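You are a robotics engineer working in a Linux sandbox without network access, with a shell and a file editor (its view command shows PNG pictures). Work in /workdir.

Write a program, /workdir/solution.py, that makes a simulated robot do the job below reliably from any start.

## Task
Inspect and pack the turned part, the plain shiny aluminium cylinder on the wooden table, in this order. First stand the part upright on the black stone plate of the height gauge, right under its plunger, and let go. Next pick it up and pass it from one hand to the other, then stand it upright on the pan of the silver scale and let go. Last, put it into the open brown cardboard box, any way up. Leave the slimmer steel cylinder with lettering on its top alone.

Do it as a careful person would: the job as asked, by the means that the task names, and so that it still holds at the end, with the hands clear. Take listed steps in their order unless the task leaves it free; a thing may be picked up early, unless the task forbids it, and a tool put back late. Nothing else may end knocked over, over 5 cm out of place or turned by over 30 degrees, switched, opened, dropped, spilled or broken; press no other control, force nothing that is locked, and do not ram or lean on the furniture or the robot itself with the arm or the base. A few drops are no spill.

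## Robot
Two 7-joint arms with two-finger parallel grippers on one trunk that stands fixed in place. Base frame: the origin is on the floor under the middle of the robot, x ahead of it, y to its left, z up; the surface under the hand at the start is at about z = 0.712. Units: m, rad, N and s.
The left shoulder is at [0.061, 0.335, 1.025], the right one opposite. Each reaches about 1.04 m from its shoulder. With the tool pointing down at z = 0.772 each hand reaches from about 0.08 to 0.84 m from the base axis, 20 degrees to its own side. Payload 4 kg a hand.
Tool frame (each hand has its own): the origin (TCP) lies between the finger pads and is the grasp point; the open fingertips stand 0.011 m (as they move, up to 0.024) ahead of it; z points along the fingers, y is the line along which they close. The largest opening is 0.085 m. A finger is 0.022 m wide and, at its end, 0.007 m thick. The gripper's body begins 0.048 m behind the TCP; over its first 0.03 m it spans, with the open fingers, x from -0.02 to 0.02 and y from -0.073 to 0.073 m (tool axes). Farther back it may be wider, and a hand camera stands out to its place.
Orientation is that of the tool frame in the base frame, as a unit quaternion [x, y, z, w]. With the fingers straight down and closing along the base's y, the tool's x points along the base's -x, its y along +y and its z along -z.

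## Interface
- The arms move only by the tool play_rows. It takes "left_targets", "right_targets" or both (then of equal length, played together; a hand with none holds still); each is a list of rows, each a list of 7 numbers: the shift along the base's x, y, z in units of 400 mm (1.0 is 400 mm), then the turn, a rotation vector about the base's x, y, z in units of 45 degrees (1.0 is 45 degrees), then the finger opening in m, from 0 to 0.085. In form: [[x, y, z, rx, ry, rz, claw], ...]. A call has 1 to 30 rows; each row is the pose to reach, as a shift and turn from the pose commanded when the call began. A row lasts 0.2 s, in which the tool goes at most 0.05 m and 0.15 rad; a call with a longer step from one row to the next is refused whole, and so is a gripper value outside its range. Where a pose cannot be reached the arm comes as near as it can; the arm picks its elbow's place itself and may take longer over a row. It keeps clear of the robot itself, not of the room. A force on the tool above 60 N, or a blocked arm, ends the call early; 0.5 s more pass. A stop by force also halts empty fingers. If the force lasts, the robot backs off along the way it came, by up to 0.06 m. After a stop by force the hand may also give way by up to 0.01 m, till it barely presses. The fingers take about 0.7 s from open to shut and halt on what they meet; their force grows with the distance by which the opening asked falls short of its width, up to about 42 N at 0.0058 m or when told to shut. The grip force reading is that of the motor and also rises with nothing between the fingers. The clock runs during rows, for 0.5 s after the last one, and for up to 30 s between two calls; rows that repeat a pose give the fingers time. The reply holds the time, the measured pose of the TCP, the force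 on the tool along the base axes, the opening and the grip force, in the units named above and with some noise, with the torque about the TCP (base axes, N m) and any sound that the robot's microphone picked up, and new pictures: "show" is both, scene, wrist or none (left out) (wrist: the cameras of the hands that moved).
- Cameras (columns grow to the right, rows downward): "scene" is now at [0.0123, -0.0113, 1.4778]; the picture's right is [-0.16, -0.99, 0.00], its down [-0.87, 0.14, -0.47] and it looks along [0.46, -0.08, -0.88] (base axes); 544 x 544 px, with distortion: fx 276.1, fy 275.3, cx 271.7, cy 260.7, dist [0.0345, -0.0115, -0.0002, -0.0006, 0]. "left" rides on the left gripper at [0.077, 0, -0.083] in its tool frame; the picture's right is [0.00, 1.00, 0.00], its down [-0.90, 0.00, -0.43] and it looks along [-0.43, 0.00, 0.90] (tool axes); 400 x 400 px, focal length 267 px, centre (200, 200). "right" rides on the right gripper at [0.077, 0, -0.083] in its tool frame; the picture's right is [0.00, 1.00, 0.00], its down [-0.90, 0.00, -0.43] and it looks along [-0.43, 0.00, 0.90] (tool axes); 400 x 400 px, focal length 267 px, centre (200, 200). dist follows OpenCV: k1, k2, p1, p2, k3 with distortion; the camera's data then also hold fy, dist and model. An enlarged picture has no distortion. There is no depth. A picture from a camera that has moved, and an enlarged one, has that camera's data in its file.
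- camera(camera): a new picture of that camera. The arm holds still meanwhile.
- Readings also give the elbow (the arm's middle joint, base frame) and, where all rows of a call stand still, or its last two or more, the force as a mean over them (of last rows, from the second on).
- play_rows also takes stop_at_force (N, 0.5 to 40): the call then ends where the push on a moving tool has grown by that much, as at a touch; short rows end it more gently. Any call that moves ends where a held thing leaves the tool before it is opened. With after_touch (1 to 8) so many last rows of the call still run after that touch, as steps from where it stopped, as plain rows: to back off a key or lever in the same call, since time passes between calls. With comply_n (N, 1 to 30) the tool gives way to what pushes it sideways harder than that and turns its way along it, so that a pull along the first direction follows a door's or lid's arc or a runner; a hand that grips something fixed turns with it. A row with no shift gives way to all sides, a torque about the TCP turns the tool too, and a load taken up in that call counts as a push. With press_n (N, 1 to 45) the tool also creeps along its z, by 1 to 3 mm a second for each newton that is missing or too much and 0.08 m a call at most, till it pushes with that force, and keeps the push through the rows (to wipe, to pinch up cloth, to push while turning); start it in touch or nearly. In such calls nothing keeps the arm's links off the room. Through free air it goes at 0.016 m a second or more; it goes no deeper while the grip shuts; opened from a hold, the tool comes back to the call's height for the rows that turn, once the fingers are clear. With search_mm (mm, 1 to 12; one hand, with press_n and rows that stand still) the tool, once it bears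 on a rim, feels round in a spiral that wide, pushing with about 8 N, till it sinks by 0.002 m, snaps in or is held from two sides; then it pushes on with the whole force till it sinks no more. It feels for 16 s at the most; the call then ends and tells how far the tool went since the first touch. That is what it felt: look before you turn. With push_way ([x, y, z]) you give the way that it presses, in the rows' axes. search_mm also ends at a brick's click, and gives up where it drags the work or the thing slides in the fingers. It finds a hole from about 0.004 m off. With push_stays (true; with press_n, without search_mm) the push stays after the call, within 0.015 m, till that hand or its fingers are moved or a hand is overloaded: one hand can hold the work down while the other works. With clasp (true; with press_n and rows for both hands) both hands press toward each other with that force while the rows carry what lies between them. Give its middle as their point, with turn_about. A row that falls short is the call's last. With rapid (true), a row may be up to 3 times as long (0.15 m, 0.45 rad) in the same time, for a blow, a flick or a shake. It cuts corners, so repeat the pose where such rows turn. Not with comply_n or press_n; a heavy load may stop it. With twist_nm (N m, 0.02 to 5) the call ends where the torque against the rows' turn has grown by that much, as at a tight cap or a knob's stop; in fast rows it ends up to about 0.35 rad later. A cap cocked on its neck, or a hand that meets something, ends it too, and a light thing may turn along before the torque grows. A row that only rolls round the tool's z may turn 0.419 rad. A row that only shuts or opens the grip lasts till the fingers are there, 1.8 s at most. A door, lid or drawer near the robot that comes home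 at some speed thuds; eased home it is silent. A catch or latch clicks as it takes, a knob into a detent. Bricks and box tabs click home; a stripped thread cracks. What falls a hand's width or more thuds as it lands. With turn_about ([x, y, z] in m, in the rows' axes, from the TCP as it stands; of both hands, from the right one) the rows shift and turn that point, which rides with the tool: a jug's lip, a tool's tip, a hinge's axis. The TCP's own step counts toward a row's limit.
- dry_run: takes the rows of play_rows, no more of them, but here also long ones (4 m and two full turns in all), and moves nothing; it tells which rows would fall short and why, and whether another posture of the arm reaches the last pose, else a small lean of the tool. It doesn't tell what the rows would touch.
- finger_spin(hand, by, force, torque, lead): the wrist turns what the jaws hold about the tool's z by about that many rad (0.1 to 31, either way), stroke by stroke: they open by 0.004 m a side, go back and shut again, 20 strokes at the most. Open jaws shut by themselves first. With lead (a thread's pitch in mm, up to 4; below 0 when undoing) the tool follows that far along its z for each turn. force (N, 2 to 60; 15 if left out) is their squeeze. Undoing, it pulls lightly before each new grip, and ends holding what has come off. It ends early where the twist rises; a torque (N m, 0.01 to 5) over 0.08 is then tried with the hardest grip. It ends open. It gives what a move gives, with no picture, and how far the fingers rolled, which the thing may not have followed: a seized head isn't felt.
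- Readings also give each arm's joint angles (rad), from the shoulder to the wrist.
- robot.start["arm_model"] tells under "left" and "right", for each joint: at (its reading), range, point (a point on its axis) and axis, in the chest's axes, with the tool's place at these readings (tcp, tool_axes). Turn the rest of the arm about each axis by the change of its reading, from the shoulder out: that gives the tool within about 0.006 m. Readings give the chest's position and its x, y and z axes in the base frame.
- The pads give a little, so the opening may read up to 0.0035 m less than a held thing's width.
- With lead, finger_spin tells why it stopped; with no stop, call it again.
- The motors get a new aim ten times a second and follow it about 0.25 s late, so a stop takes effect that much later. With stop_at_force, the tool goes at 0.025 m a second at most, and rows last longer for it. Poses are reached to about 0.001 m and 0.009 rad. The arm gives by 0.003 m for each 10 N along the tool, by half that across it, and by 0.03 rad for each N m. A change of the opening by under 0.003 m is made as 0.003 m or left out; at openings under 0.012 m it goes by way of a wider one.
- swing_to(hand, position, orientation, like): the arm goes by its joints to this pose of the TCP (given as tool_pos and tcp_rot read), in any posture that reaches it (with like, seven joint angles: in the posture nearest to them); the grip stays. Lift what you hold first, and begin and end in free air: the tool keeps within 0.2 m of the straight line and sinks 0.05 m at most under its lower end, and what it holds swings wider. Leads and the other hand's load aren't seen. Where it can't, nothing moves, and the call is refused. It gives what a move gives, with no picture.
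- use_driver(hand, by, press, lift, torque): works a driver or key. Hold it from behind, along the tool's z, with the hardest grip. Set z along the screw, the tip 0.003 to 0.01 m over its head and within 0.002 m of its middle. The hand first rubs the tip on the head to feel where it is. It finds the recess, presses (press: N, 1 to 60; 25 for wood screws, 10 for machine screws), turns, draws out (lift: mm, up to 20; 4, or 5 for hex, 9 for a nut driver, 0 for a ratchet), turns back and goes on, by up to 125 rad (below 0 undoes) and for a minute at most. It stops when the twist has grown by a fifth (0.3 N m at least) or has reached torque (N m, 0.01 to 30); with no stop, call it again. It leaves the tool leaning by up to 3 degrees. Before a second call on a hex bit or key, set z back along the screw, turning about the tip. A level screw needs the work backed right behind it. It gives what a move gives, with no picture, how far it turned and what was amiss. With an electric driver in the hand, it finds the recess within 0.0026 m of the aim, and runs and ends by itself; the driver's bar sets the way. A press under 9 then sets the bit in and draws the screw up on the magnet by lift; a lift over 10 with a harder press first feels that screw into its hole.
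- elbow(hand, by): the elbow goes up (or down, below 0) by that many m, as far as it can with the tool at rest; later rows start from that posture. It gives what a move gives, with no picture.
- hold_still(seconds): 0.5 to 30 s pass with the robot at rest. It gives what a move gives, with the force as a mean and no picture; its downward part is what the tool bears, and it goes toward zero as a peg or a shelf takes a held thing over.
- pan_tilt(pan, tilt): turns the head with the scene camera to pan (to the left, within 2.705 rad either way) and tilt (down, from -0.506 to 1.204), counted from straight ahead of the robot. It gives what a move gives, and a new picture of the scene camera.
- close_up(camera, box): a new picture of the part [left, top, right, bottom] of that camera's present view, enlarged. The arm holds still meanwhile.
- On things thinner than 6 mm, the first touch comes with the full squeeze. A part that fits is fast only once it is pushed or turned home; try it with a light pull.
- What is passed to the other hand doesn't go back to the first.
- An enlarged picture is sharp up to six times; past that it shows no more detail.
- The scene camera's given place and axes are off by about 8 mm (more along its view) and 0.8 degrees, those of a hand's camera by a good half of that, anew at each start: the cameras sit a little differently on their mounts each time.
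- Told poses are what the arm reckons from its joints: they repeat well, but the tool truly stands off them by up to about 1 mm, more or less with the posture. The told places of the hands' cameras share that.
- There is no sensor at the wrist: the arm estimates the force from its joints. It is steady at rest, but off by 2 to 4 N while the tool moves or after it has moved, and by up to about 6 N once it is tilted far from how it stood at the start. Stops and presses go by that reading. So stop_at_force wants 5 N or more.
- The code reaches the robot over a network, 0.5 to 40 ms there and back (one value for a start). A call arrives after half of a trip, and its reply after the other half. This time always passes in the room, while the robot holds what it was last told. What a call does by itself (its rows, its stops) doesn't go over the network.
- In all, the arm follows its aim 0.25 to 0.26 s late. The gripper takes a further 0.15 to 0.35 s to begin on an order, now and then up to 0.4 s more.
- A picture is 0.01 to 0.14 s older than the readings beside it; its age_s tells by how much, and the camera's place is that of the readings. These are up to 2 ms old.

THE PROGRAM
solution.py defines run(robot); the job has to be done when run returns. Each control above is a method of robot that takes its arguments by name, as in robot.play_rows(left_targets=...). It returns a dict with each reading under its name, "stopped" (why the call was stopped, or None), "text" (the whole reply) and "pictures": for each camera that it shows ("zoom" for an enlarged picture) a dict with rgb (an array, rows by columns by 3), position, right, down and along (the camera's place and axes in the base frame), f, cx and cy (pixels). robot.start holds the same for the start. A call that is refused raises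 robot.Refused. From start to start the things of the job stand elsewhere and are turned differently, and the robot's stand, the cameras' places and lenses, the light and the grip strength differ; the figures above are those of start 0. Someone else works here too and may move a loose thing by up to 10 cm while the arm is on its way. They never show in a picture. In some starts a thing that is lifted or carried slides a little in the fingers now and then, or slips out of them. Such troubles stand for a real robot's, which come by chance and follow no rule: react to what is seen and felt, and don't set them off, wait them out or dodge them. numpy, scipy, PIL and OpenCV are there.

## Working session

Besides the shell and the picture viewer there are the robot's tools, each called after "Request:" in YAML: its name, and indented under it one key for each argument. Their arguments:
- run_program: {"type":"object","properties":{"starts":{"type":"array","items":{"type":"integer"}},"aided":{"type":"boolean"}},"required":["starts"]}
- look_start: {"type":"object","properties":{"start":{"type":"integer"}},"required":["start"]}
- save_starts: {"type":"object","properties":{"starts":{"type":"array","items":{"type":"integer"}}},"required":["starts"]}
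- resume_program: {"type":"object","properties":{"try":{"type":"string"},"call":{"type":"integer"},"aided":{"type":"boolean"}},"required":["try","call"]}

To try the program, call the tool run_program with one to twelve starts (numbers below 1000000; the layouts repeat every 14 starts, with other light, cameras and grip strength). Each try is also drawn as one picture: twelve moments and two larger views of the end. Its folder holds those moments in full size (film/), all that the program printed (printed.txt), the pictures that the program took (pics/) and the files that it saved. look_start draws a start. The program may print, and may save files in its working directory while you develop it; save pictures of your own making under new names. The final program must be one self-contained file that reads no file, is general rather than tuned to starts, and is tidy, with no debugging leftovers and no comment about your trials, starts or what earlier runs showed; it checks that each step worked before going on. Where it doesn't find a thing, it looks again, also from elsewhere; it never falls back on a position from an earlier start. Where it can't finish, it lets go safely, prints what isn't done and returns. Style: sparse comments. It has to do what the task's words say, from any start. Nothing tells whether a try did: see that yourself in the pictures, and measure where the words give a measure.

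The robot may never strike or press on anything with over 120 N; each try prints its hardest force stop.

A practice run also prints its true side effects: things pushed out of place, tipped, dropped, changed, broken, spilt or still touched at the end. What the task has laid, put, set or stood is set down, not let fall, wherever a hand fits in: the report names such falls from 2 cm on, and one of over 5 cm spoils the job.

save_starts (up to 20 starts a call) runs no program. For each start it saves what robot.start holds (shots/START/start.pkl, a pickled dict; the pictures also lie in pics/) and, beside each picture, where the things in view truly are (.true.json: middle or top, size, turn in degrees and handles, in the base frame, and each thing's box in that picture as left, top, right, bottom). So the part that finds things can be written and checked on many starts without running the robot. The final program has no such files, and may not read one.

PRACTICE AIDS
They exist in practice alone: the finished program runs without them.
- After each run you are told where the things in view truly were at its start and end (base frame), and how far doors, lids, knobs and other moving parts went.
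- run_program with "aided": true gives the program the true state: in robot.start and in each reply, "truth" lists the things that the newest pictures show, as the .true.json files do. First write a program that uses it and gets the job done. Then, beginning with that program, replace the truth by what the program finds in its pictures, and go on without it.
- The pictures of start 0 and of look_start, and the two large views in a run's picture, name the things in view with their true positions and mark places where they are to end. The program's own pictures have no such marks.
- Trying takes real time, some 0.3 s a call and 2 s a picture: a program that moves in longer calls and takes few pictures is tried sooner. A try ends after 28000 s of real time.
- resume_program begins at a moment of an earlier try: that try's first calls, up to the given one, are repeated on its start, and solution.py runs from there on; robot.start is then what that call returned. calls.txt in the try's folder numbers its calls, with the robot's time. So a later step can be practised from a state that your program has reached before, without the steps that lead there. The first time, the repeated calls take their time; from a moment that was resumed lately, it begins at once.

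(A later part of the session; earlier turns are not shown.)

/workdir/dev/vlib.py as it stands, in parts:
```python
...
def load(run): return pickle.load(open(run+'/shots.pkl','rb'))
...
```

Request:
run_program:
  starts: [0,1,2,4,6,8,10,11,12,13]
  aided: true

```text
start 0: the program ran to its end; ended at 586 s after 338 calls; force stops 0; side effects: none; picture: runs/014_start0/film.png
truly, at the start (base frame, m): turned aluminium part middle [0.387, 0.115, 0.746], turned 160.0 degrees; measuring spot top [0.65, 0.32, 0.752], turned 180.0 degrees; bench scale pan top [0.635, -0.098, 0.73], turned 180.0 degrees; small shipping box middle [0.371, -0.329, 0.751], turned -114.0 degrees; bench scale middle [0.635, -0.08, 0.721], turned 180.0 degrees; bench scale tare button middle [0.58, 0.006, 0.731], slid to -0.0 (shut 0.0, open 0.002); steel setting master middle [0.295, 0.3, 0.746], turned 180.0 degrees; height gauge middle [0.615, 0.32, 0.832], turned 180.0 degrees
truly, at the end (base frame, m): turned aluminium part middle [0.373, -0.331, 0.75], turned -11.0 degrees; measuring spot top [0.648, 0.329, 0.752], turned 176.0 degrees; bench scale pan top [0.635, -0.098, 0.73], turned 180.0 degrees; small shipping box middle [0.371, -0.329, 0.751], turned -114.0 degrees; steel setting master middle [0.295, 0.3, 0.746], turned 180.0 degrees; height gauge middle [0.613, 0.331, 0.832], turned 176.0 degrees
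truly, parts that move: bench scale tare button slides from 0 (shut) to 2 (open) mm: -0 at the start, -0 to -0 on the way, -0 at the end; zero button slides from 0 (shut) to 4 (open) mm: -0 at the start, -0 to -0 on the way, -0 at the end; gauge plunger slides from 0 (shut) to 10 (open) mm: -0 at the start, -0 to 0.9 on the way, -0 at the end
INJECT ['move', 'take_from_side', 'gauge', 'attempt']
Trouble: injected
INJECT ['move', 'carry', 'hand_over', 'attempt']
Trouble: injected
INJECT ['move', 'travel', 'approach', 'take']
Trouble: injected
INJECT ['move', 'carry', 'weigh', 'attempt']
Trouble: injected
Done.

start 1: the program ran to its end; ended at 558 s after 317 calls; force stops 0; side effects: none; picture: runs/014_start1/film.png
truly, at the start (base frame, m): turned aluminium part middle [0.603, -0.043, 0.746], turned -99.0 degrees; measuring spot top [0.755, 0.305, 0.752], turned 180.0 degrees; bench scale pan top [0.74, -0.113, 0.73], turned 180.0 degrees; small shipping box middle [0.402, -0.347, 0.751], turned -90.0 degrees; steel setting master middle [0.4, 0.285, 0.746], turned 180.0 degrees; bench scale tare button middle [0.685, -0.009, 0.731], slid to -0.0 (shut 0.0, open 0.002)
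truly, at the end (base frame, m): turned aluminium part middle [0.4, -0.344, 0.75], turned -44.0 degrees; measuring spot top [0.755, 0.305, 0.752], turned 180.0 degrees; bench scale pan top [0.74, -0.113, 0.73], turned 180.0 degrees; small shipping box middle [0.402, -0.347, 0.751], turned -90.0 degrees; steel setting master middle [0.4, 0.285, 0.746], turned 180.0 degrees
truly, parts that move: bench scale tare button slides from 0 (shut) to 2 (open) mm: -0 at the start, -0 to -0 on the way, -0 at the end; zero button slides from 0 (shut) to 4 (open) mm: -0 at the start, -0 to -0 on the way, -0 at the end; gauge plunger slides from 0 (shut) to 10 (open) mm: -0 at the start, -0 to 0.8 on the way, -0 at the end
INJECT ['move', 'travel', 'approach', 'take']
Trouble: injected
INJECT ['move', 'carry', 'hand_over', 'attempt']
Trouble: injected
INJECT ['move', 'carry', 'weigh', 'attempt']
Trouble: injected
INJECT ['move', 'travel', 'approach', 'take']
Trouble: injected
Done.

start 2: the program ran to its end; ended at 627 s after 352 calls; force stops 0; side effects: none; picture: runs/014_start2/film.png
truly, at the start (base frame, m): turned aluminium part middle [0.389, 0.088, 0.746], turned 89.0 degrees; measuring spot top [0.705, 0.206, 0.752], turned 180.0 degrees; bench scale pan top [0.69, -0.212, 0.73], turned 180.0 degrees; small shipping box middle [0.325, -0.085, 0.751], turned 141.0 degrees; zero button middle [0.692, 0.218, 0.89], slid to -0.0 (shut 0.0, open 0.004); steel setting master middle [0.35, 0.186, 0.746], turned 180.0 degrees; gauge plunger middle [0.71, 0.206, 0.831], slid to -0.0 (shut 0.0, open 0.01); height gauge middle [0.67, 0.206, 0.832], turned 180.0 degrees; bench scale tare button middle [0.635, -0.108, 0.731], slid to -0.0 (shut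 0.0, open 0.002)
truly, at the end (base frame, m): turned aluminium part middle [0.324, -0.082, 0.75], turned 2.0 degrees; measuring spot top [0.705, 0.206, 0.752], turned 180.0 degrees; bench scale pan top [0.69, -0.212, 0.73], turned 180.0 degrees; small shipping box middle [0.325, -0.085, 0.751], turned 141.0 degrees
truly, parts that move: zero button slides from 0 (shut) to 4 (open) mm: -0 at the start, -0 to -0 on the way, -0 at the end; gauge plunger slides from 0 (shut) to 10 (open) mm: -0 at the start, -0 to 0.8 on the way, -0 at the end; bench scale tare button slides from 0 (shut) to 2 (open) mm: -0 at the start, -0 to -0 on the way, -0 at the end
INJECT ['move', 'carry', 'bring', 'take_from_side']
Trouble: injected
INJECT ['move', 'take', 'take_from_side', 'hand_over']
Trouble: injected
INJECT ['move', 'carry', 'hand_over', 'attempt']
Trouble: injected
INJECT ['move', 'hand_over', 'attempt', 'run']
Trouble: injected
Done.

start 4: the program ran to its end; ended at 617 s after 350 calls; force stops 0; side effects: none; picture: runs/014_start4/film.png
truly, at the start (base frame, m): turned aluminium part middle [0.418, -0.076, 0.746], turned 132.0 degrees; measuring spot top [0.685, 0.22, 0.752], turned -180.0 degrees; bench scale pan top [0.67, -0.198, 0.73], turned 180.0 degrees; small shipping box middle [0.425, -0.354, 0.751], turned -23.0 degrees; steel setting master middle [0.33, 0.2, 0.746], turned 180.0 degrees; bench scale tare button middle [0.615, -0.094, 0.731], slid to -0.0 (shut 0.0, open 0.002); height gauge middle [0.65, 0.22, 0.832], turned -180.0 degrees; bench scale middle [0.67, -0.18, 0.721], turned 180.0 degrees
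truly, at the end (base frame, m): turned aluminium part middle [0.424, -0.355, 0.75], turned 42.0 degrees; measuring spot top [0.685, 0.22, 0.752], turned -180.0 degrees; bench scale pan top [0.67, -0.198, 0.73], turned 180.0 degrees; small shipping box middle [0.425, -0.354, 0.751], turned -23.0 degrees
truly, parts that move: bench scale tare button slides from 0 (shut) to 2 (open) mm: -0 at the start, -0 to -0 on the way, -0 at the end; zero button slides from 0 (shut) to 4 (open) mm: -0 at the start, -0 to -0 on the way, -0 at the end; gauge plunger slides from 0 (shut) to 10 (open) mm: -0 at the start, -0 to 0.8 on the way, -0 at the end
INJECT ['move', 'carry', 'bring', 'take_from_side']
Trouble: injected
INJECT ['set_fingers', 'let_go', 'release', 'set_down']
Trouble: injected
INJECT ['move', 'confirm', 'gauge', 'attempt']
Trouble: injected
INJECT ['set_fingers', 'let_go', 'hand_over', 'attempt']
Trouble: injected
Done.

start 6: the program ran to its end; ended at 631 s after 358 calls; force stops 0; side effects: none; picture: runs/014_start6/film.png
truly, at the start (base frame, m): turned aluminium part middle [0.562, 0.087, 0.746], turned -179.0 degrees; measuring spot top [0.705, 0.288, 0.752], turned 180.0 degrees; bench scale pan top [0.69, -0.13, 0.73], turned 180.0 degrees; small shipping box middle [0.398, -0.386, 0.751], turned -76.0 degrees; steel setting master middle [0.35, 0.268, 0.746], turned 180.0 degrees; bench scale tare button middle [0.635, -0.026, 0.731], slid to -0.0 (shut 0.0, open 0.002); height gauge middle [0.67, 0.288, 0.832], turned 180.0 degrees
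truly, at the end (base frame, m): turned aluminium part middle [0.399, -0.387, 0.75], turned -40.0 degrees; measuring spot top [0.705, 0.288, 0.752], turned 180.0 degrees; bench scale pan top [0.69, -0.13, 0.73], turned 180.0 degrees; small shipping box middle [0.398, -0.386, 0.751], turned -76.0 degrees; steel setting master middle [0.35, 0.268, 0.746], turned 180.0 degrees
truly, parts that move: bench scale tare button slides from 0 (shut) to 2 (open) mm: -0 at the start, -0 to -0 on the way, -0 at the end; zero button slides from 0 (shut) to 4 (open) mm: -0 at the start, -0 to -0 on the way, -0 at the end; gauge plunger slides from 0 (shut) to 10 (open) mm: -0 at the start, -0 to 0.8 on the way, -0 at the end
INJECT ['move', 'set_down', 'take_from_side', 'gauge']
Trouble: injected
INJECT ['move', 'confirm', 'gauge', 'attempt']
Trouble: injected
INJECT ['move', 'close_in', 'take', 'take_from_side']
Trouble: injected
INJECT ['set_fingers', 'hand_over', 'attempt', 'run']
Trouble: injected
Done.

start 8: the program ran to its end; ended at 836 s after 508 calls; force stops 0; side effects: none; picture: runs/014_start8/film.png
truly, at the start (base frame, m): turned aluminium part middle [0.726, -0.092, 0.746], turned -146.0 degrees; measuring spot top [0.887, 0.22, 0.752], turned 180.0 degrees; bench scale pan top [0.872, -0.198, 0.73], turned 180.0 degrees; small shipping box middle [0.441, -0.146, 0.751], turned -172.0 degrees; steel setting master middle [0.532, 0.2, 0.746], turned 180.0 degrees
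truly, at the end (base frame, m): turned aluminium part middle [0.441, -0.145, 0.75], turned -165.0 degrees; measuring spot top [0.887, 0.22, 0.752], turned 180.0 degrees; bench scale pan top [0.872, -0.198, 0.73], turned 180.0 degrees; small shipping box middle [0.441, -0.146, 0.751], turned -172.0 degrees
truly, parts that move: bench scale tare button slides from 0 (shut) to 2 (open) mm: -0 at the start, -0 to -0 on the way, -0 at the end; gauge plunger slides from 0 (shut) to 10 (open) mm: -0 at the start, -0 to 0.8 on the way, -0 at the end; zero button slides from 0 (shut) to 4 (open) mm: -0 at the start, -0 to -0 on the way, -0 at the end
INJECT ['move', 'carry', 'bring', 'take_from_side']
Trouble: injected
INJECT ['move', 'travel', 'approach', 'take']
Trouble: injected
Trouble: the part slipped out of the left hand
Trouble: the part slipped out of the left hand
INJECT ['move', 'close_in', 'take', 'bring']
Trouble: injected
INJECT ['move', 'carry', 'hand_over', 'attempt']
Trouble: injected
Trouble: the part slipped out of the right hand
Trouble: the part slipped out of the right hand
Done.

start 10: the program ran to its end; ended at 676 s after 412 calls; force stops 0; side effects: none; picture: runs/014_start10/film.png
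truly, at the start (base frame, m): turned aluminium part middle [0.401, -0.086, 0.746], turned 76.0 degrees; measuring spot top [0.755, 0.115, 0.752], turned -180.0 degrees; bench scale pan top [0.74, -0.303, 0.73], turned 180.0 degrees; small shipping box middle [0.438, -0.324, 0.751], turned -59.0 degrees; steel setting master middle [0.4, 0.095, 0.746], turned 180.0 degrees; gauge plunger middle [0.76, 0.115, 0.831], slid to -0.0 (shut 0.0, open 0.01)
truly, at the end (base frame, m): turned aluminium part middle [0.438, -0.323, 0.75], turned -87.0 degrees; measuring spot top [0.755, 0.115, 0.752], turned -180.0 degrees; bench scale pan top [0.74, -0.303, 0.73], turned -180.0 degrees; small shipping box middle [0.438, -0.324, 0.751], turned -59.0 degrees
truly, parts that move: gauge plunger slides from 0 (shut) to 10 (open) mm: -0 at the start, -0 to 0.8 on the way, -0 at the end; bench scale tare button slides from 0 (shut) to 2 (open) mm: -0 at the start, -0 to -0 on the way, -0 at the end; zero button slides from 0 (shut) to 4 (open) mm: -0 at the start, -0 to -0 on the way, -0 at the end
INJECT ['move', 'carry', 'bring', 'take_from_side']
Trouble: injected
Trouble: the part has slid in the left hand
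INJECT ['move', 'close_in', 'take', 'bring']
Trouble: injected
INJECT ['move', 'travel', 'approach', 'take']
Trouble: injected
INJECT ['set_fingers', 'let_go', 'hand_over', 'attempt']
Trouble: injected
Done.

start 11: the program ran to its end; ended at 748 s after 421 calls; force stops 0; side effects: none; picture: runs/014_start11/film.png
truly, at the start (base frame, m): turned aluminium part middle [0.691, 0.118, 0.746], turned 179.0 degrees; measuring spot top [0.805, 0.252, 0.752], turned 180.0 degrees; bench scale pan top [0.79, -0.166, 0.73], turned 180.0 degrees; small shipping box middle [0.495, -0.216, 0.751], turned 173.0 degrees; steel setting master middle [0.45, 0.232, 0.746], turned 180.0 degrees; bench scale tare button middle [0.735, -0.062, 0.731], slid to -0.0 (shut 0.0, open 0.002); bench scale middle [0.79, -0.148, 0.721], turned 180.0 degrees; zero button middle [0.792, 0.264, 0.89], slid to -0.0 (shut 0.0, open 0.004)
truly, at the end (base frame, m): turned aluminium part middle [0.493, -0.216, 0.75], turned 157.0 degrees; measuring spot top [0.805, 0.252, 0.752], turned 180.0 degrees; bench scale pan top [0.79, -0.166, 0.73], turned 180.0 degrees; small shipping box middle [0.495, -0.216, 0.751], turned 173.0 degrees; steel setting master middle [0.45, 0.232, 0.746], turned 180.0 degrees
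truly, parts that move: bench scale tare button slides from 0 (shut) to 2 (open) mm: -0 at the start, -0 to -0 on the way, -0 at the end; zero button slides from 0 (shut) to 4 (open) mm: -0 at the start, -0 to -0 on the way, -0 at the end; gauge plunger slides from 0 (shut) to 10 (open) mm: -0 at the start, -0 to 0.8 on the way, -0 at the end
INJECT ['move', 'carry', 'bring', 'take_from_side']
Trouble: injected
Trouble: the part slipped out of the left hand
Trouble: the part slipped out of the left hand
INJECT ['move', 'travel', 'approach', 'take']
Trouble: injected
INJECT ['move', 'close_in', 'take', 'take_from_side']
Trouble: injected
INJECT ['move', 'carry', 'weigh', 'attempt']
Trouble: injected
Trouble: the part has slid in the right hand
Done.

start 12: the program ran to its end; ended at 616 s after 345 calls; force stops 0; side effects: none; picture: runs/014_start12/film.png
truly, at the start (base frame, m): turned aluminium part middle [0.518, -0.075, 0.746], turned -73.0 degrees; measuring spot top [0.755, 0.214, 0.752], turned 180.0 degrees; bench scale pan top [0.74, -0.204, 0.73], turned 180.0 degrees; small shipping box middle [0.404, -0.358, 0.751], turned -160.0 degrees; zero button middle [0.742, 0.226, 0.89], slid to -0.0 (shut 0.0, open 0.004); gauge plunger middle [0.76, 0.214, 0.831], slid to -0.0 (shut 0.0, open 0.01); steel setting master middle [0.4, 0.194, 0.746], turned 180.0 degrees; height gauge middle [0.72, 0.214, 0.832], turned 180.0 degrees; bench scale tare button middle [0.685, -0.1, 0.731], slid to -0.0 (shut 0.0, open 0.002)
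truly, at the end (base frame, m): turned aluminium part middle [0.403, -0.361, 0.75], turned 55.0 degrees; measuring spot top [0.755, 0.214, 0.752], turned 180.0 degrees; bench scale pan top [0.74, -0.204, 0.73], turned 180.0 degrees; small shipping box middle [0.404, -0.358, 0.751], turned -160.0 degrees
truly, parts that move: zero button slides from 0 (shut) to 4 (open) mm: -0 at the start, -0 to -0 on the way, -0 at the end; gauge plunger slides from 0 (shut) to 10 (open) mm: -0 at the start, -0 to 0.8 on the way, -0 at the end; bench scale tare button slides from 0 (shut) to 2 (open) mm: -0 at the start, -0 to -0 on the way, -0 at the end
INJECT ['move', 'close_in', 'take', 'bring']
Trouble: injected
INJECT ['move', 'carry', 'bring', 'take_from_side']
Trouble: injected
INJECT ['move', 'carry', 'bring', 'take_from_side']
Trouble: injected
INJECT ['move', 'hand_over', 'attempt', 'run']
Trouble: injected
Done.

start 13: the program ran to its end; ended at 814 s after 458 calls; force stops 0; side effects: none; picture: runs/014_start13/film.png
truly, at the start (base frame, m): turned aluminium part middle [0.45, -0.044, 0.746], turned -140.0 degrees; measuring spot top [0.717, 0.22, 0.752], turned 180.0 degrees; bench scale pan top [0.702, -0.198, 0.73], turned 180.0 degrees; small shipping box middle [0.307, -0.445, 0.751], turned 81.0 degrees; steel setting master middle [0.362, 0.2, 0.746], turned 180.0 degrees; bench scale tare button middle [0.647, -0.094, 0.731], slid to -0.0 (shut 0.0, open 0.002); height gauge middle [0.682, 0.22, 0.832], turned 180.0 degrees; bench scale middle [0.702, -0.18, 0.721], turned 180.0 degrees
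truly, at the end (base frame, m): turned aluminium part middle [0.305, -0.444, 0.75], turned -109.0 degrees; measuring spot top [0.717, 0.22, 0.752], turned 180.0 degrees; bench scale pan top [0.702, -0.198, 0.73], turned 180.0 degrees; small shipping box middle [0.307, -0.445, 0.751], turned 81.0 degrees
truly, parts that move: bench scale tare button slides from 0 (shut) to 2 (open) mm: -0 at the start, -0 to -0 on the way, -0 at the end; zero button slides from 0 (shut) to 4 (open) mm: -0 at the start, -0 to -0 on the way, -0 at the end; gauge plunger slides from 0 (shut) to 10 (open) mm: -0 at the start, -0 to 0.8 on the way, -0 at the end
Trouble: the part has slid in the left hand
INJECT ['move', 'lower', 'set_down', 'take_from_side']
Trouble: injected
INJECT ['move', 'carry', 'hand_over', 'attempt']
Trouble: injected
Trouble: the part has slid in the left hand
INJECT ['move', 'carry', 'hand_over', 'attempt']
Trouble: injected
INJECT ['move', 'slide', 'hand_over', 'attempt']
Trouble: injected
Done.
```

```bash
cd /workdir/runs/014_start0; ls; grep -n -E "INJECT|TROUBLE|measure gauge|STOPPED|refused|side grip|top grip|meeting|set down|confirm" log.txt | cut -c1-220; python3 - <<'E'
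import pickle,numpy as np
L=pickle.load(open('shots.pkl','rb'))
last=None
for i,l in enumerate(L):
    g=l['true'].get('gauge')
    if g and (last is None or np.abs(np.array(g)-last).max()>0.0005): print(i,l['tag'],l['cam'],l['t'],np.round(g,4)); last=np.array(g)
E
```

```text
calls.txt
film
film.png
log.txt
pics
printed.txt
shots.pkl
solution.py
10:measure gauge 0.43 [ 0.6     0.32   -0.0125  0.712 ]
15:top grip left [ 90.    -34.119] True 0.02 [-0.0414  0.5464 -0.8931  1.9052  0.5244  0.9422 -0.5061]
35:set down True [-0.0003 -0.0001  0.0007]
36:INJECT ['move', 'take_from_side', 'gauge', 'attempt']
37:TROUBLE injected 95.0 52.5
47:measure gauge 0.44 [ 0.6331  0.3194 -0.0125  0.712 ]
52:side grip -45.71619724391353 [-1.279   1.127  -0.4676  2.2142  1.8044 -0.743   0.0453]
53:side grip -45.71619724391353 [-1.279   1.127  -0.4676  2.2142  1.8044 -0.743   0.0453]
63:pic 29 confirm left true part [ 0.669   0.319  -0.4712  0.752 ] (0,)
65:confirm [-0.0018  0.002   0.    ]
66:side grip -35.71619724391353 [-0.9524  1.1233 -0.4837  2.0674  1.2771 -0.7673  0.1312]
67:side grip -35.71619724391353 [-0.9524  1.1233 -0.4837  2.0674  1.2771 -0.7673  0.1312]
79:meeting [0.51  0.12  0.762] [-70.  62.  30.] [ 0.1811  0.8453 -0.5941  1.1928 -0.0487  1.0797 -1.7779]
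88:INJECT ['move', 'carry', 'hand_over', 'attempt']
89:TROUBLE injected 209.2 203.6
101:measure gauge 0.5 [ 0.6119  0.3312 -0.0813  0.712 ]
106:top grip left [ 90.     -27.5165] True 0.02 [ 0.0637  0.7066 -0.6916  1.5225  0.486   1.0898 -0.3851]
126:set down True [0.0004 0.0002 0.0005]
127:side grip -39.65528208543794 [-1.2859  1.1357 -0.4672  2.2627  1.6122 -0.7438  0.1898]
128:INJECT ['move', 'travel', 'approach', 'take']
129:TROUBLE injected 316.3 272.7
139:measure gauge 0.52 [ 0.6119  0.3312 -0.075   0.712 ]
144:side grip -39.29718346348117 [-1.2944  1.1387 -0.466   2.2786  1.5967 -0.7428  0.2159]
145:side grip -39.29718346348117 [-1.2944  1.1387 -0.466   2.2786  1.5967 -0.7428  0.2159]
157:meeting [0.54  0.15  0.762] [-70.  62.  30.] [ 0.2643  0.9312 -0.5513  0.9879 -0.0432  1.1767 -1.7963]
180:INJECT ['move', 'carry', 'weigh', 'attempt']
181:TROUBLE injected 410.6 418.8
193:measure gauge 0.49 [ 0.6119  0.3319 -0.075   0.712 ]
198:top grip right [90.     24.4895] True 0.02 [ 0.2154  0.9376 -0.5434  0.9077  0.4375  1.3902 -0.2152]
214:set down True [-0.0001  0.0002  0.0008]
215:pic 97 confirm/weigh right true part [ 0.636  -0.098  -2.7925  0.73  ] (0,)
217:confirm [-0.0001 -0.0001  0.    ]
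218:top grip right [90.     22.4103] True 0.02 [ 0.1656  0.9107 -0.5537  0.9493  0.4367  1.3804 -0.225 ]
244:set down True [0.0004 0.0005 0.0011]
0 overview scene 9.2 [0.615 0.32  0.    0.712]
40 overview scene 234.0 [ 0.613   0.331  -0.0698  0.712 ]
```

```bash
cd /workdir/runs/014_start0; sed -n 1,135p log.txt | cut -c1-200; python3 - <<'E'
import pickle,numpy as np
L=pickle.load(open('shots.pkl','rb'))
for i,l in enumerate(L[:48]):
    print(i,l['tag'],l['cam'],l['t'],[(t['name'][:12],t.get('top') or t.get('centre'),t.get('yaw')) for t in (l['truth'] or []) if t['name'] in('measuring spot','height gauge','gauge plunger')])
E
```

```text
pic 0 overview scene true part [ 0.387   0.115  -0.3491  0.712 ] (0,)
pic 1 overview scene true part [ 0.387   0.115  -0.3491  0.712 ] (0,)
pic 2 overview scene true part [ 0.387   0.115  -0.3491  0.712 ] (0,)
survey part [(np.float64(0.73), array([0.39  , 0.1065, 0.    , 0.712 ]))]
pic 3 inspect right true part [ 0.387   0.115  -0.3491  0.712 ] (0,)
measure box 0.52 [ 0.3725 -0.3305  1.1537  0.712 ]
pic 4 inspect right true part [ 0.387   0.115  -0.3491  0.712 ] (0,)
measure scale 0.74 [ 0.6344 -0.0819  0.0081  0.712 ]
pic 5 inspect left true part [ 0.387   0.115  -0.3491  0.712 ] (0,)
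measure gauge 0.43 [ 0.6     0.32   -0.0125  0.712 ]
pic 6 inspect left true part [ 0.387   0.115  -0.3491  0.712 ] (0,)
measure master 0.75 [0.2925 0.2975 0.     0.712 ]
pic 7 inspect left true part [ 0.387   0.115  -0.3491  0.712 ] (0,)
measure part 0.64 [0.3845 0.1155 0.     0.712 ]
top grip left [ 90.    -34.119] True 0.02 [-0.0414  0.5464 -0.8931  1.9052  0.5244  0.9422 -0.5061]
pic 8 take left true part [ 0.387   0.115  -0.3491  0.712 ] (0,)
measure part 0.62 [0.386 0.116 0.    0.712]
pic 9 take left true part [ 0.387   0.115  -0.3491  0.712 ] (0,)
measure part 0.7 [0.3872 0.116  0.     0.712 ]
pic 10 take left true part [ 0.387   0.115  -0.3491  0.712 ] (0,)
measure part 0.62 [0.3875 0.1157 0.     0.712 ]
grip 0.0648 41.4
pic 11 measure_hold left true part [ 0.388   0.116  -0.3316  0.727 ] (0,)
hold left 0.49 [ 0.0011 -0.0004  0.0004] at [0.3875 0.1166 0.7271] t 82.2
pic 12 measure_hold left true part [ 0.427  0.177 -0.384  0.757] (0,)
hold left 0.53 [-0.0006  0.0003  0.0004] at [0.4278 0.1774 0.7579] t 83.7
pic 13 measure_hold left true part [ 0.44    0.197  -0.4014  0.769 ] (0,)
hold left 0.53 [ 0.0004  0.0004 -0.0002] at [0.4398 0.197  0.7701] t 84.6
pic 14 measure_hold left true part [ 0.494   0.279  -0.4363  0.77  ] (0,)
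hold left 0.5 [ 0.0004  0.     -0.0002] at [0.4942 0.2798 0.7711] t 86.8
pic 15 measure_hold left true part [ 0.519   0.32   -0.4887  0.769 ] (0,)
hold left 0.52 [ 0.0002 -0.0002  0.    ] at [0.5195 0.3215 0.77  ] t 87.8
pic 16 measure_hold left true part [ 0.519   0.32   -0.4887  0.752 ] (0,)
hold left 0.52 [-0.0001  0.      0.0004] at [0.5198 0.3209 0.7524] t 91.8
set down True [-0.0003 -0.0001  0.0007]
INJECT ['move', 'take_from_side', 'gauge', 'attempt']
TROUBLE injected 95.0 52.5
pic 17 overview scene true part [ 0.519   0.32   -0.4887  0.752 ] (0,)
pic 18 overview scene true part [ 0.519   0.32   -0.4887  0.752 ] (0,)
pic 19 overview scene true part [ 0.519   0.32   -0.4887  0.752 ] (0,)
survey part [(np.float64(0.76), array([0.5275, 0.313 , 0.    , 0.752 ])), (0.55, array([0.5197, 0.3209, 0.    , 0.752 ]))]
pic 20 inspect right true part [ 0.519   0.32   -0.4887  0.752 ] (0,)
measure box 0.54 [ 0.3725 -0.3305  1.1537  0.712 ]
pic 21 inspect right true part [ 0.519   0.32   -0.4887  0.752 ] (0,)
measure scale 0.7 [ 0.6344 -0.0819  0.      0.712 ]
pic 22 inspect left true part [ 0.519   0.32   -0.4887  0.752 ] (0,)
measure gauge 0.44 [ 0.6331  0.3194 -0.0125  0.712 ]
pic 23 inspect left true part [ 0.519   0.32   -0.4887  0.752 ] (0,)
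measure master 0.71 [0.2935 0.298  0.     0.712 ]
pic 24 inspect left true part [ 0.519   0.32   -0.4887  0.752 ] (0,)
measure part 0.69 [0.516 0.321 0.    0.752]
side grip -45.71619724391353 [-1.279   1.127  -0.4676  2.2142  1.8044 -0.743   0.0453]
side grip -45.71619724391353 [-1.279   1.127  -0.4676  2.2142  1.8044 -0.743   0.0453]
pic 25 take left true part [ 0.519   0.32   -0.4887  0.752 ] (0,)
measure part 0.47 [0.5185 0.3223 0.     0.752 ]
pic 26 take left true part [ 0.519   0.32   -0.4887  0.752 ] (0,)
measure part 0.49 [0.519  0.3215 0.     0.752 ]
pic 27 take left true part [ 0.519   0.32   -0.4887  0.752 ] (0,)
measure part 0.49 [0.5202 0.3205 0.     0.752 ]
grip 0.0648 41.3
pic 28 measure_hold left true part [ 0.52    0.32   -0.4712  0.752 ] (0,)
hold left 0.61 [ 0.0007 -0.0001 -0.0007] at [0.5202 0.3205 0.752 ] t 170.0
pic 29 confirm left true part [ 0.669   0.319  -0.4712  0.752 ] (0,)
measure part 0.43 [0.6688 0.321  0.     0.752 ]
confirm [-0.0018  0.002   0.    ]
side grip -35.71619724391353 [-0.9524  1.1233 -0.4837  2.0674  1.2771 -0.7673  0.1312]
side grip -35.71619724391353 [-0.9524  1.1233 -0.4837  2.0674  1.2771 -0.7673  0.1312]
pic 30 take left true part [ 0.669   0.319  -0.4712  0.752 ] (0,)
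measure part 0.41 [0.6681 0.3205 0.     0.752 ]
pic 31 take left true part [ 0.669   0.319  -0.4712  0.752 ] (0,)
measure part 0.41 [0.6688 0.3207 0.     0.752 ]
pic 32 take left true part [ 0.669   0.319  -0.4712  0.752 ] (0,)
measure part 0.32 [0.6698 0.3202 0.     0.752 ]
grip 0.0648 41.6
pic 33 measure_hold left true part [ 0.669   0.32   -0.4887  0.752 ] (0,)
hold left 0.37 [ 0.0003  0.     -0.0008] at [0.6698 0.3202 0.752 ] t 191.4
pic 34 measure_hold left true part [ 0.552   0.32   -0.4887  0.752 ] (0,)
hold left 0.56 [ 0.      0.0001 -0.    ] at [0.5529 0.3202 0.7512] t 197.1
meeting [0.51  0.12  0.762] [-70.  62.  30.] [ 0.1811  0.8453 -0.5941  1.1928 -0.0487  1.0797 -1.7779]
pic 35 measure_hold left true part [ 0.552   0.32   -0.4887  0.772 ] (0,)
hold left 0.56 [ 0.0002 -0.0002 -0.0004] at [0.5526 0.321  0.7714] t 204.5
pic 36 measure_hold left true part [ 0.567   0.275  -0.5934  0.771 ] (0,)
hold left 0.58 [0.     0.0001 0.0002] at [0.5686 0.2748 0.7699] t 205.6
pic 37 measure_hold left true part [ 0.572   0.19   -0.8378  0.77  ] (0,)
hold left 0.54 [ 0.0005 -0.0003 -0.0002] at [0.5735 0.1907 0.7698] t 207.1
pic 38 measure_hold left true part [ 0.525   0.137  -1.0297  0.759 ] (0,)
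hold left 0.53 [0.0002 0.0006 0.0002] at [0.526  0.1368 0.7577] t 208.3
INJECT ['move', 'carry', 'hand_over', 'attempt']
TROUBLE injected 209.2 203.6
pic 39 measure_hold left true part [ 0.509   0.121  -1.0821  0.759 ] (0,)
hold left 0.52 [ 0.0001 -0.0005 -0.0002] at [0.5102 0.1211 0.7584] t 212.6
pic 40 overview scene true part [ 0.509   0.101  -1.0821  0.712 ] (0,)
pic 41 overview scene true part [ 0.509   0.101  -1.0821  0.712 ] (0,)
pic 42 overview scene true part [ 0.509   0.101  -1.0821  0.712 ] (0,)
survey part [(np.float64(0.72), array([0.5145, 0.091 , 0.    , 0.712 ])), (0.55, array([0.5108, 0.1002, 0.    , 0.712 ]))]
pic 43 inspect right true part [ 0.509   0.101  -1.0821  0.712 ] (0,)
measure box 0.54 [ 0.3725 -0.3305  1.1538  0.712 ]
pic 44 inspect right true part [ 0.509   0.101  -1.0821  0.712 ] (0,)
measure scale 0.71 [ 0.6344 -0.0825  0.      0.712 ]
pic 45 inspect left true part [ 0.509   0.101  -1.0821  0.712 ] (0,)
measure gauge 0.5 [ 0.6119  0.3312 -0.0813  0.712 ]
pic 46 inspect left true part [ 0.509   0.101  -1.0821  0.712 ] (0,)
measure master 0.77 [0.2935 0.297  0.     0.712 ]
pic 47 inspect left true part [ 0.509   0.101  -1.0821  0.712 ] (0,)
measure part 0.69 [0.507  0.1025 0.     0.712 ]
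top grip left [ 90.     -27.5165] True 0.02 [ 0.0637  0.7066 -0.6916  1.5225  0.486   1.0898 -0.3851]
pic 48 take left true part [ 0.509   0.101  -1.0821  0.712 ] (0,)
measure part 0.67 [0.508 0.102 0.    0.712]
pic 49 take left true part [ 0.509   0.101  -1.0821  0.712 ] (0,)
measure part 0.73 [0.5092 0.102  0.     0.712 ]
pic 50 take left true part [ 0.509   0.101  -1.0821  0.712 ] (0,)
measure part 0.61 [0.509  0.1017 0.     0.712 ]
grip 0.0648 40.9
pic 51 measure_hold left true part [ 0.509   0.101  -1.0821  0.728 ] (0,)
hold left 0.54 [ 0.0006 -0.0004  0.0006] at [0.5091 0.1024 0.7284] t 301.4
pic 52 measure_hold left true part [ 0.516   0.171  -1.1345  0.728 ] (0,)
hold left 0.54 [0.0006 0.     0.    ] at [0.5156 0.1721 0.7281] t 303.3
pic 53 measure_hold left true part [ 0.521   0.219  -1.1868  0.769 ] (0,)
hold left 0.56 [-0.0004 -0.0004  0.0002] at [0.5215 0.2199 0.7696] t 304.8
pic 54 measure_hold left true part [ 0.527   0.289  -1.2566  0.769 ] (0,)
hold left 0.57 [ 0.0005  0.0006 -0.0004] at [0.5271 0.2896 0.7705] t 306.2
pic 55 measure_hold left true part [ 0.532   0.337  -1.2915  0.769 ] (0,)
hold left 0.56 [-0.0004  0.      0.0006] at [0.5325 0.3375 0.769 ] t 307.3
pic 56 measure_hold left true part [ 0.532   0.337  -1.2915  0.752 ] (0,)
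hold left 0.55 [ 0.0005 -0.0002 -0.0004] at [0.5321 0.3382 0.7528] t 311.3
set down True [0.0004 0.0002 0.0005]
side grip -39.65528208543794 [-1.2859  1.1357 -0.4672  2.2627  1.6122 -0.7438  0.1898]
INJECT ['move', 'travel', 'approach', 'take']
TROUBLE injected 316.3 272.7
pic 57 overview scene true part [ 0.532   0.337  -1.2915  0.752 ] (0,)
pic 58 overview scene true part [ 0.532   0.337  -1.2915  0.752 ] (0,)
pic 59 overview scene true part [ 0.532   0.337  -1.2915  0.752 ] (0,)
survey part [(np.float64(0.75), array([0.541 , 0.3305, 0.    , 0.752 ])), (0.55, array([0.5326, 0.3379, 0.    , 0.752 ]))]
pic 60 inspect right true part [ 0.532   0.337  -1.2915  0.752 ] (0,)
measure box 0.55 [ 0.373  -0.3305  1.1538  0.712 ]
0 overview scene 9.2 [('measuring sp', [0.65, 0.32, 0.752], 180.0), ('gauge plunge', [0.655, 0.32, 0.831], None), ('height gauge', [0.615, 0.32, 0.832], 180.0)]
1 overview scene 9.2 [('measuring sp', [0.65, 0.32, 0.752], 180.0), ('gauge plunge', [0.655, 0.32, 0.831], None), ('height gauge', [0.615, 0.32, 0.832], 180.0)]
2 overview scene 9.2 [('measuring sp', [0.65, 0.32, 0.752], 180.0), ('height gauge', [0.615, 0.32, 0.832], 180.0)]
3 inspect right 38.3 [('measuring sp', [0.65, 0.32, 0.752], 180.0), ('height gauge', [0.615, 0.32, 0.832], 180.0)]
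4 inspect right 48.0 [('measuring sp', [0.65, 0.32, 0.752], 180.0), ('height gauge', [0.615, 0.32, 0.832], 180.0)]
5 inspect left 56.8 [('measuring sp', [0.65, 0.32, 0.752], 180.0), ('gauge plunge', [0.655, 0.32, 0.831], None), ('height gauge', [0.615, 0.32, 0.832], 180.0)]
6 inspect left 64.0 [('measuring sp', [0.65, 0.32, 0.752], 180.0)]
7 inspect left 67.4 [('measuring sp', [0.65, 0.32, 0.752], 180.0)]
8 take left 73.8 [('measuring sp', [0.65, 0.32, 0.752], 180.0), ('height gauge', [0.615, 0.32, 0.832], 180.0)]
9 take left 75.4 [('measuring sp', [0.65, 0.32, 0.752], 180.0), ('height gauge', [0.615, 0.32, 0.832], 180.0)]
10 take left 78.4 [('measuring sp', [0.65, 0.32, 0.752], 180.0), ('height gauge', [0.615, 0.32, 0.832], 180.0)]
11 measure_hold left 82.2 [('measuring sp', [0.65, 0.32, 0.752], 180.0), ('height gauge', [0.615, 0.32, 0.832], 180.0)]
12 measure_hold left 83.7 [('measuring sp', [0.65, 0.32, 0.752], 180.0), ('height gauge', [0.615, 0.32, 0.832], 180.0)]
13 measure_hold left 84.6 [('measuring sp', [0.65, 0.32, 0.752], 180.0), ('height gauge', [0.615, 0.32, 0.832], 180.0)]
14 measure_hold left 86.8 [('measuring sp', [0.65, 0.32, 0.752], 180.0), ('height gauge', [0.615, 0.32, 0.832], 180.0)]
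15 measure_hold left 87.8 [('measuring sp', [0.65, 0.32, 0.752], 180.0), ('height gauge', [0.615, 0.32, 0.832], 180.0)]
16 measure_hold left 91.8 [('measuring sp', [0.65, 0.32, 0.752], 180.0), ('height gauge', [0.615, 0.32, 0.832], 180.0)]
17 overview scene 104.0 [('measuring sp', [0.65, 0.32, 0.752], 180.0), ('gauge plunge', [0.655, 0.32, 0.831], None), ('height gauge', [0.615, 0.32, 0.832], 180.0)]
18 overview scene 104.0 [('measuring sp', [0.65, 0.32, 0.752], 180.0), ('gauge plunge', [0.655, 0.32, 0.831], None), ('height gauge', [0.615, 0.32, 0.832], 180.0)]
19 overview scene 104.0 [('measuring sp', [0.65, 0.32, 0.752], 180.0), ('height gauge', [0.615, 0.32, 0.832], 180.0)]
20 inspect right 124.9 [('measuring sp', [0.65, 0.32, 0.752], 180.0), ('height gauge', [0.615, 0.32, 0.832], 180.0)]
21 inspect right 134.4 [('measuring sp', [0.65, 0.32, 0.752], 180.0), ('height gauge', [0.615, 0.32, 0.832], 180.0)]
22 inspect left 143.1 [('measuring sp', [0.65, 0.32, 0.752], 180.0), ('gauge plunge', [0.655, 0.32, 0.831], None), ('height gauge', [0.615, 0.32, 0.832], 180.0)]
23 inspect left 150.0 [('measuring sp', [0.65, 0.32, 0.752], 180.0)]
24 inspect left 157.4 [('measuring sp', [0.65, 0.32, 0.752], 180.0), ('gauge plunge', [0.655, 0.32, 0.831], None), ('height gauge', [0.615, 0.32, 0.832], 180.0)]
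25 take left 163.4 [('measuring sp', [0.65, 0.32, 0.752], 180.0), ('height gauge', [0.615, 0.32, 0.832], 180.0), ('gauge plunge', [0.655, 0.32, 0.831], None)]
26 take left 164.5 [('measuring sp', [0.65, 0.32, 0.752], 180.0), ('height gauge', [0.615, 0.32, 0.832], 180.0), ('gauge plunge', [0.655, 0.32, 0.831], None)]
27 take left 167.7 [('measuring sp', [0.65, 0.32, 0.752], 180.0), ('height gauge', [0.615, 0.32, 0.832], 180.0), ('gauge plunge', [0.655, 0.32, 0.831], None)]
28 measure_hold left 170.0 [('measuring sp', [0.65, 0.32, 0.752], 180.0), ('height gauge', [0.615, 0.32, 0.832], 180.0), ('gauge plunge', [0.655, 0.32, 0.831], None)]
29 confirm left 182.2 [('measuring sp', [0.65, 0.32, 0.752], 180.0), ('gauge plunge', [0.655, 0.32, 0.832], None), ('height gauge', [0.615, 0.32, 0.832], 180.0)]
30 take left 185.3 [('measuring sp', [0.65, 0.32, 0.752], 180.0), ('gauge plunge', [0.655, 0.32, 0.832], None), ('height gauge', [0.615, 0.32, 0.832], 180.0)]
31 take left 186.3 [('measuring sp', [0.65, 0.32, 0.752], 180.0), ('height gauge', [0.615, 0.32, 0.832], 180.0), ('gauge plunge', [0.655, 0.32, 0.832], None)]
32 take left 189.6 [('measuring sp', [0.65, 0.32, 0.752], 180.0), ('height gauge', [0.615, 0.32, 0.832], 180.0), ('gauge plunge', [0.655, 0.32, 0.832], None)]
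33 measure_hold left 191.4 [('measuring sp', [0.65, 0.32, 0.752], 180.0), ('height gauge', [0.615, 0.32, 0.832], 180.0), ('gauge plunge', [0.655, 0.32, 0.832], None)]
34 measure_hold left 197.1 [('measuring sp', [0.65, 0.32, 0.752], 180.0), ('height gauge', [0.615, 0.32, 0.832], 180.0), ('gauge plunge', [0.655, 0.32, 0.831], None)]
35 measure_hold left 204.5 [('measuring sp', [0.65, 0.32, 0.752], 180.0), ('height gauge', [0.615, 0.32, 0.832], 180.0), ('gauge plunge', [0.655, 0.32, 0.831], None)]
36 measure_hold left 205.6 [('measuring sp', [0.65, 0.32, 0.752], 180.0), ('height gauge', [0.615, 0.32, 0.832], 180.0)]
37 measure_hold left 207.1 [('measuring sp', [0.65, 0.32, 0.752], 180.0), ('height gauge', [0.615, 0.32, 0.832], 180.0)]
38 measure_hold left 208.3 [('measuring sp', [0.65, 0.32, 0.752], 180.0), ('height gauge', [0.615, 0.32, 0.832], 180.0)]
39 measure_hold left 212.6 [('measuring sp', [0.65, 0.32, 0.752], 180.0), ('height gauge', [0.615, 0.32, 0.832], 180.0)]
40 overview scene 234.0 [('measuring sp', [0.648, 0.329, 0.752], 176.0), ('gauge plunge', [0.653, 0.329, 0.831], None), ('height gauge', [0.613, 0.331, 0.832], 176.0)]
41 overview scene 234.0 [('measuring sp', [0.648, 0.329, 0.752], 176.0), ('gauge plunge', [0.653, 0.329, 0.831], None), ('height gauge', [0.613, 0.331, 0.832], 176.0)]
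42 overview scene 234.0 [('measuring sp', [0.648, 0.329, 0.752], 176.0), ('height gauge', [0.613, 0.331, 0.832], 176.0)]
43 inspect right 259.0 [('measuring sp', [0.648, 0.329, 0.752], 176.0), ('height gauge', [0.613, 0.331, 0.832], 176.0)]
44 inspect right 268.5 [('measuring sp', [0.648, 0.329, 0.752], 176.0), ('height gauge', [0.613, 0.331, 0.832], 176.0)]
45 inspect left 277.0 [('measuring sp', [0.648, 0.329, 0.752], 176.0), ('gauge plunge', [0.653, 0.329, 0.831], None), ('height gauge', [0.613, 0.331, 0.832], 176.0)]
46 inspect left 284.0 [('measuring sp', [0.648, 0.329, 0.752], 176.0)]
47 inspect left 290.8 [('measuring sp', [0.648, 0.329, 0.752], 176.0), ('height gauge', [0.613, 0.331, 0.832], 176.0)]
```

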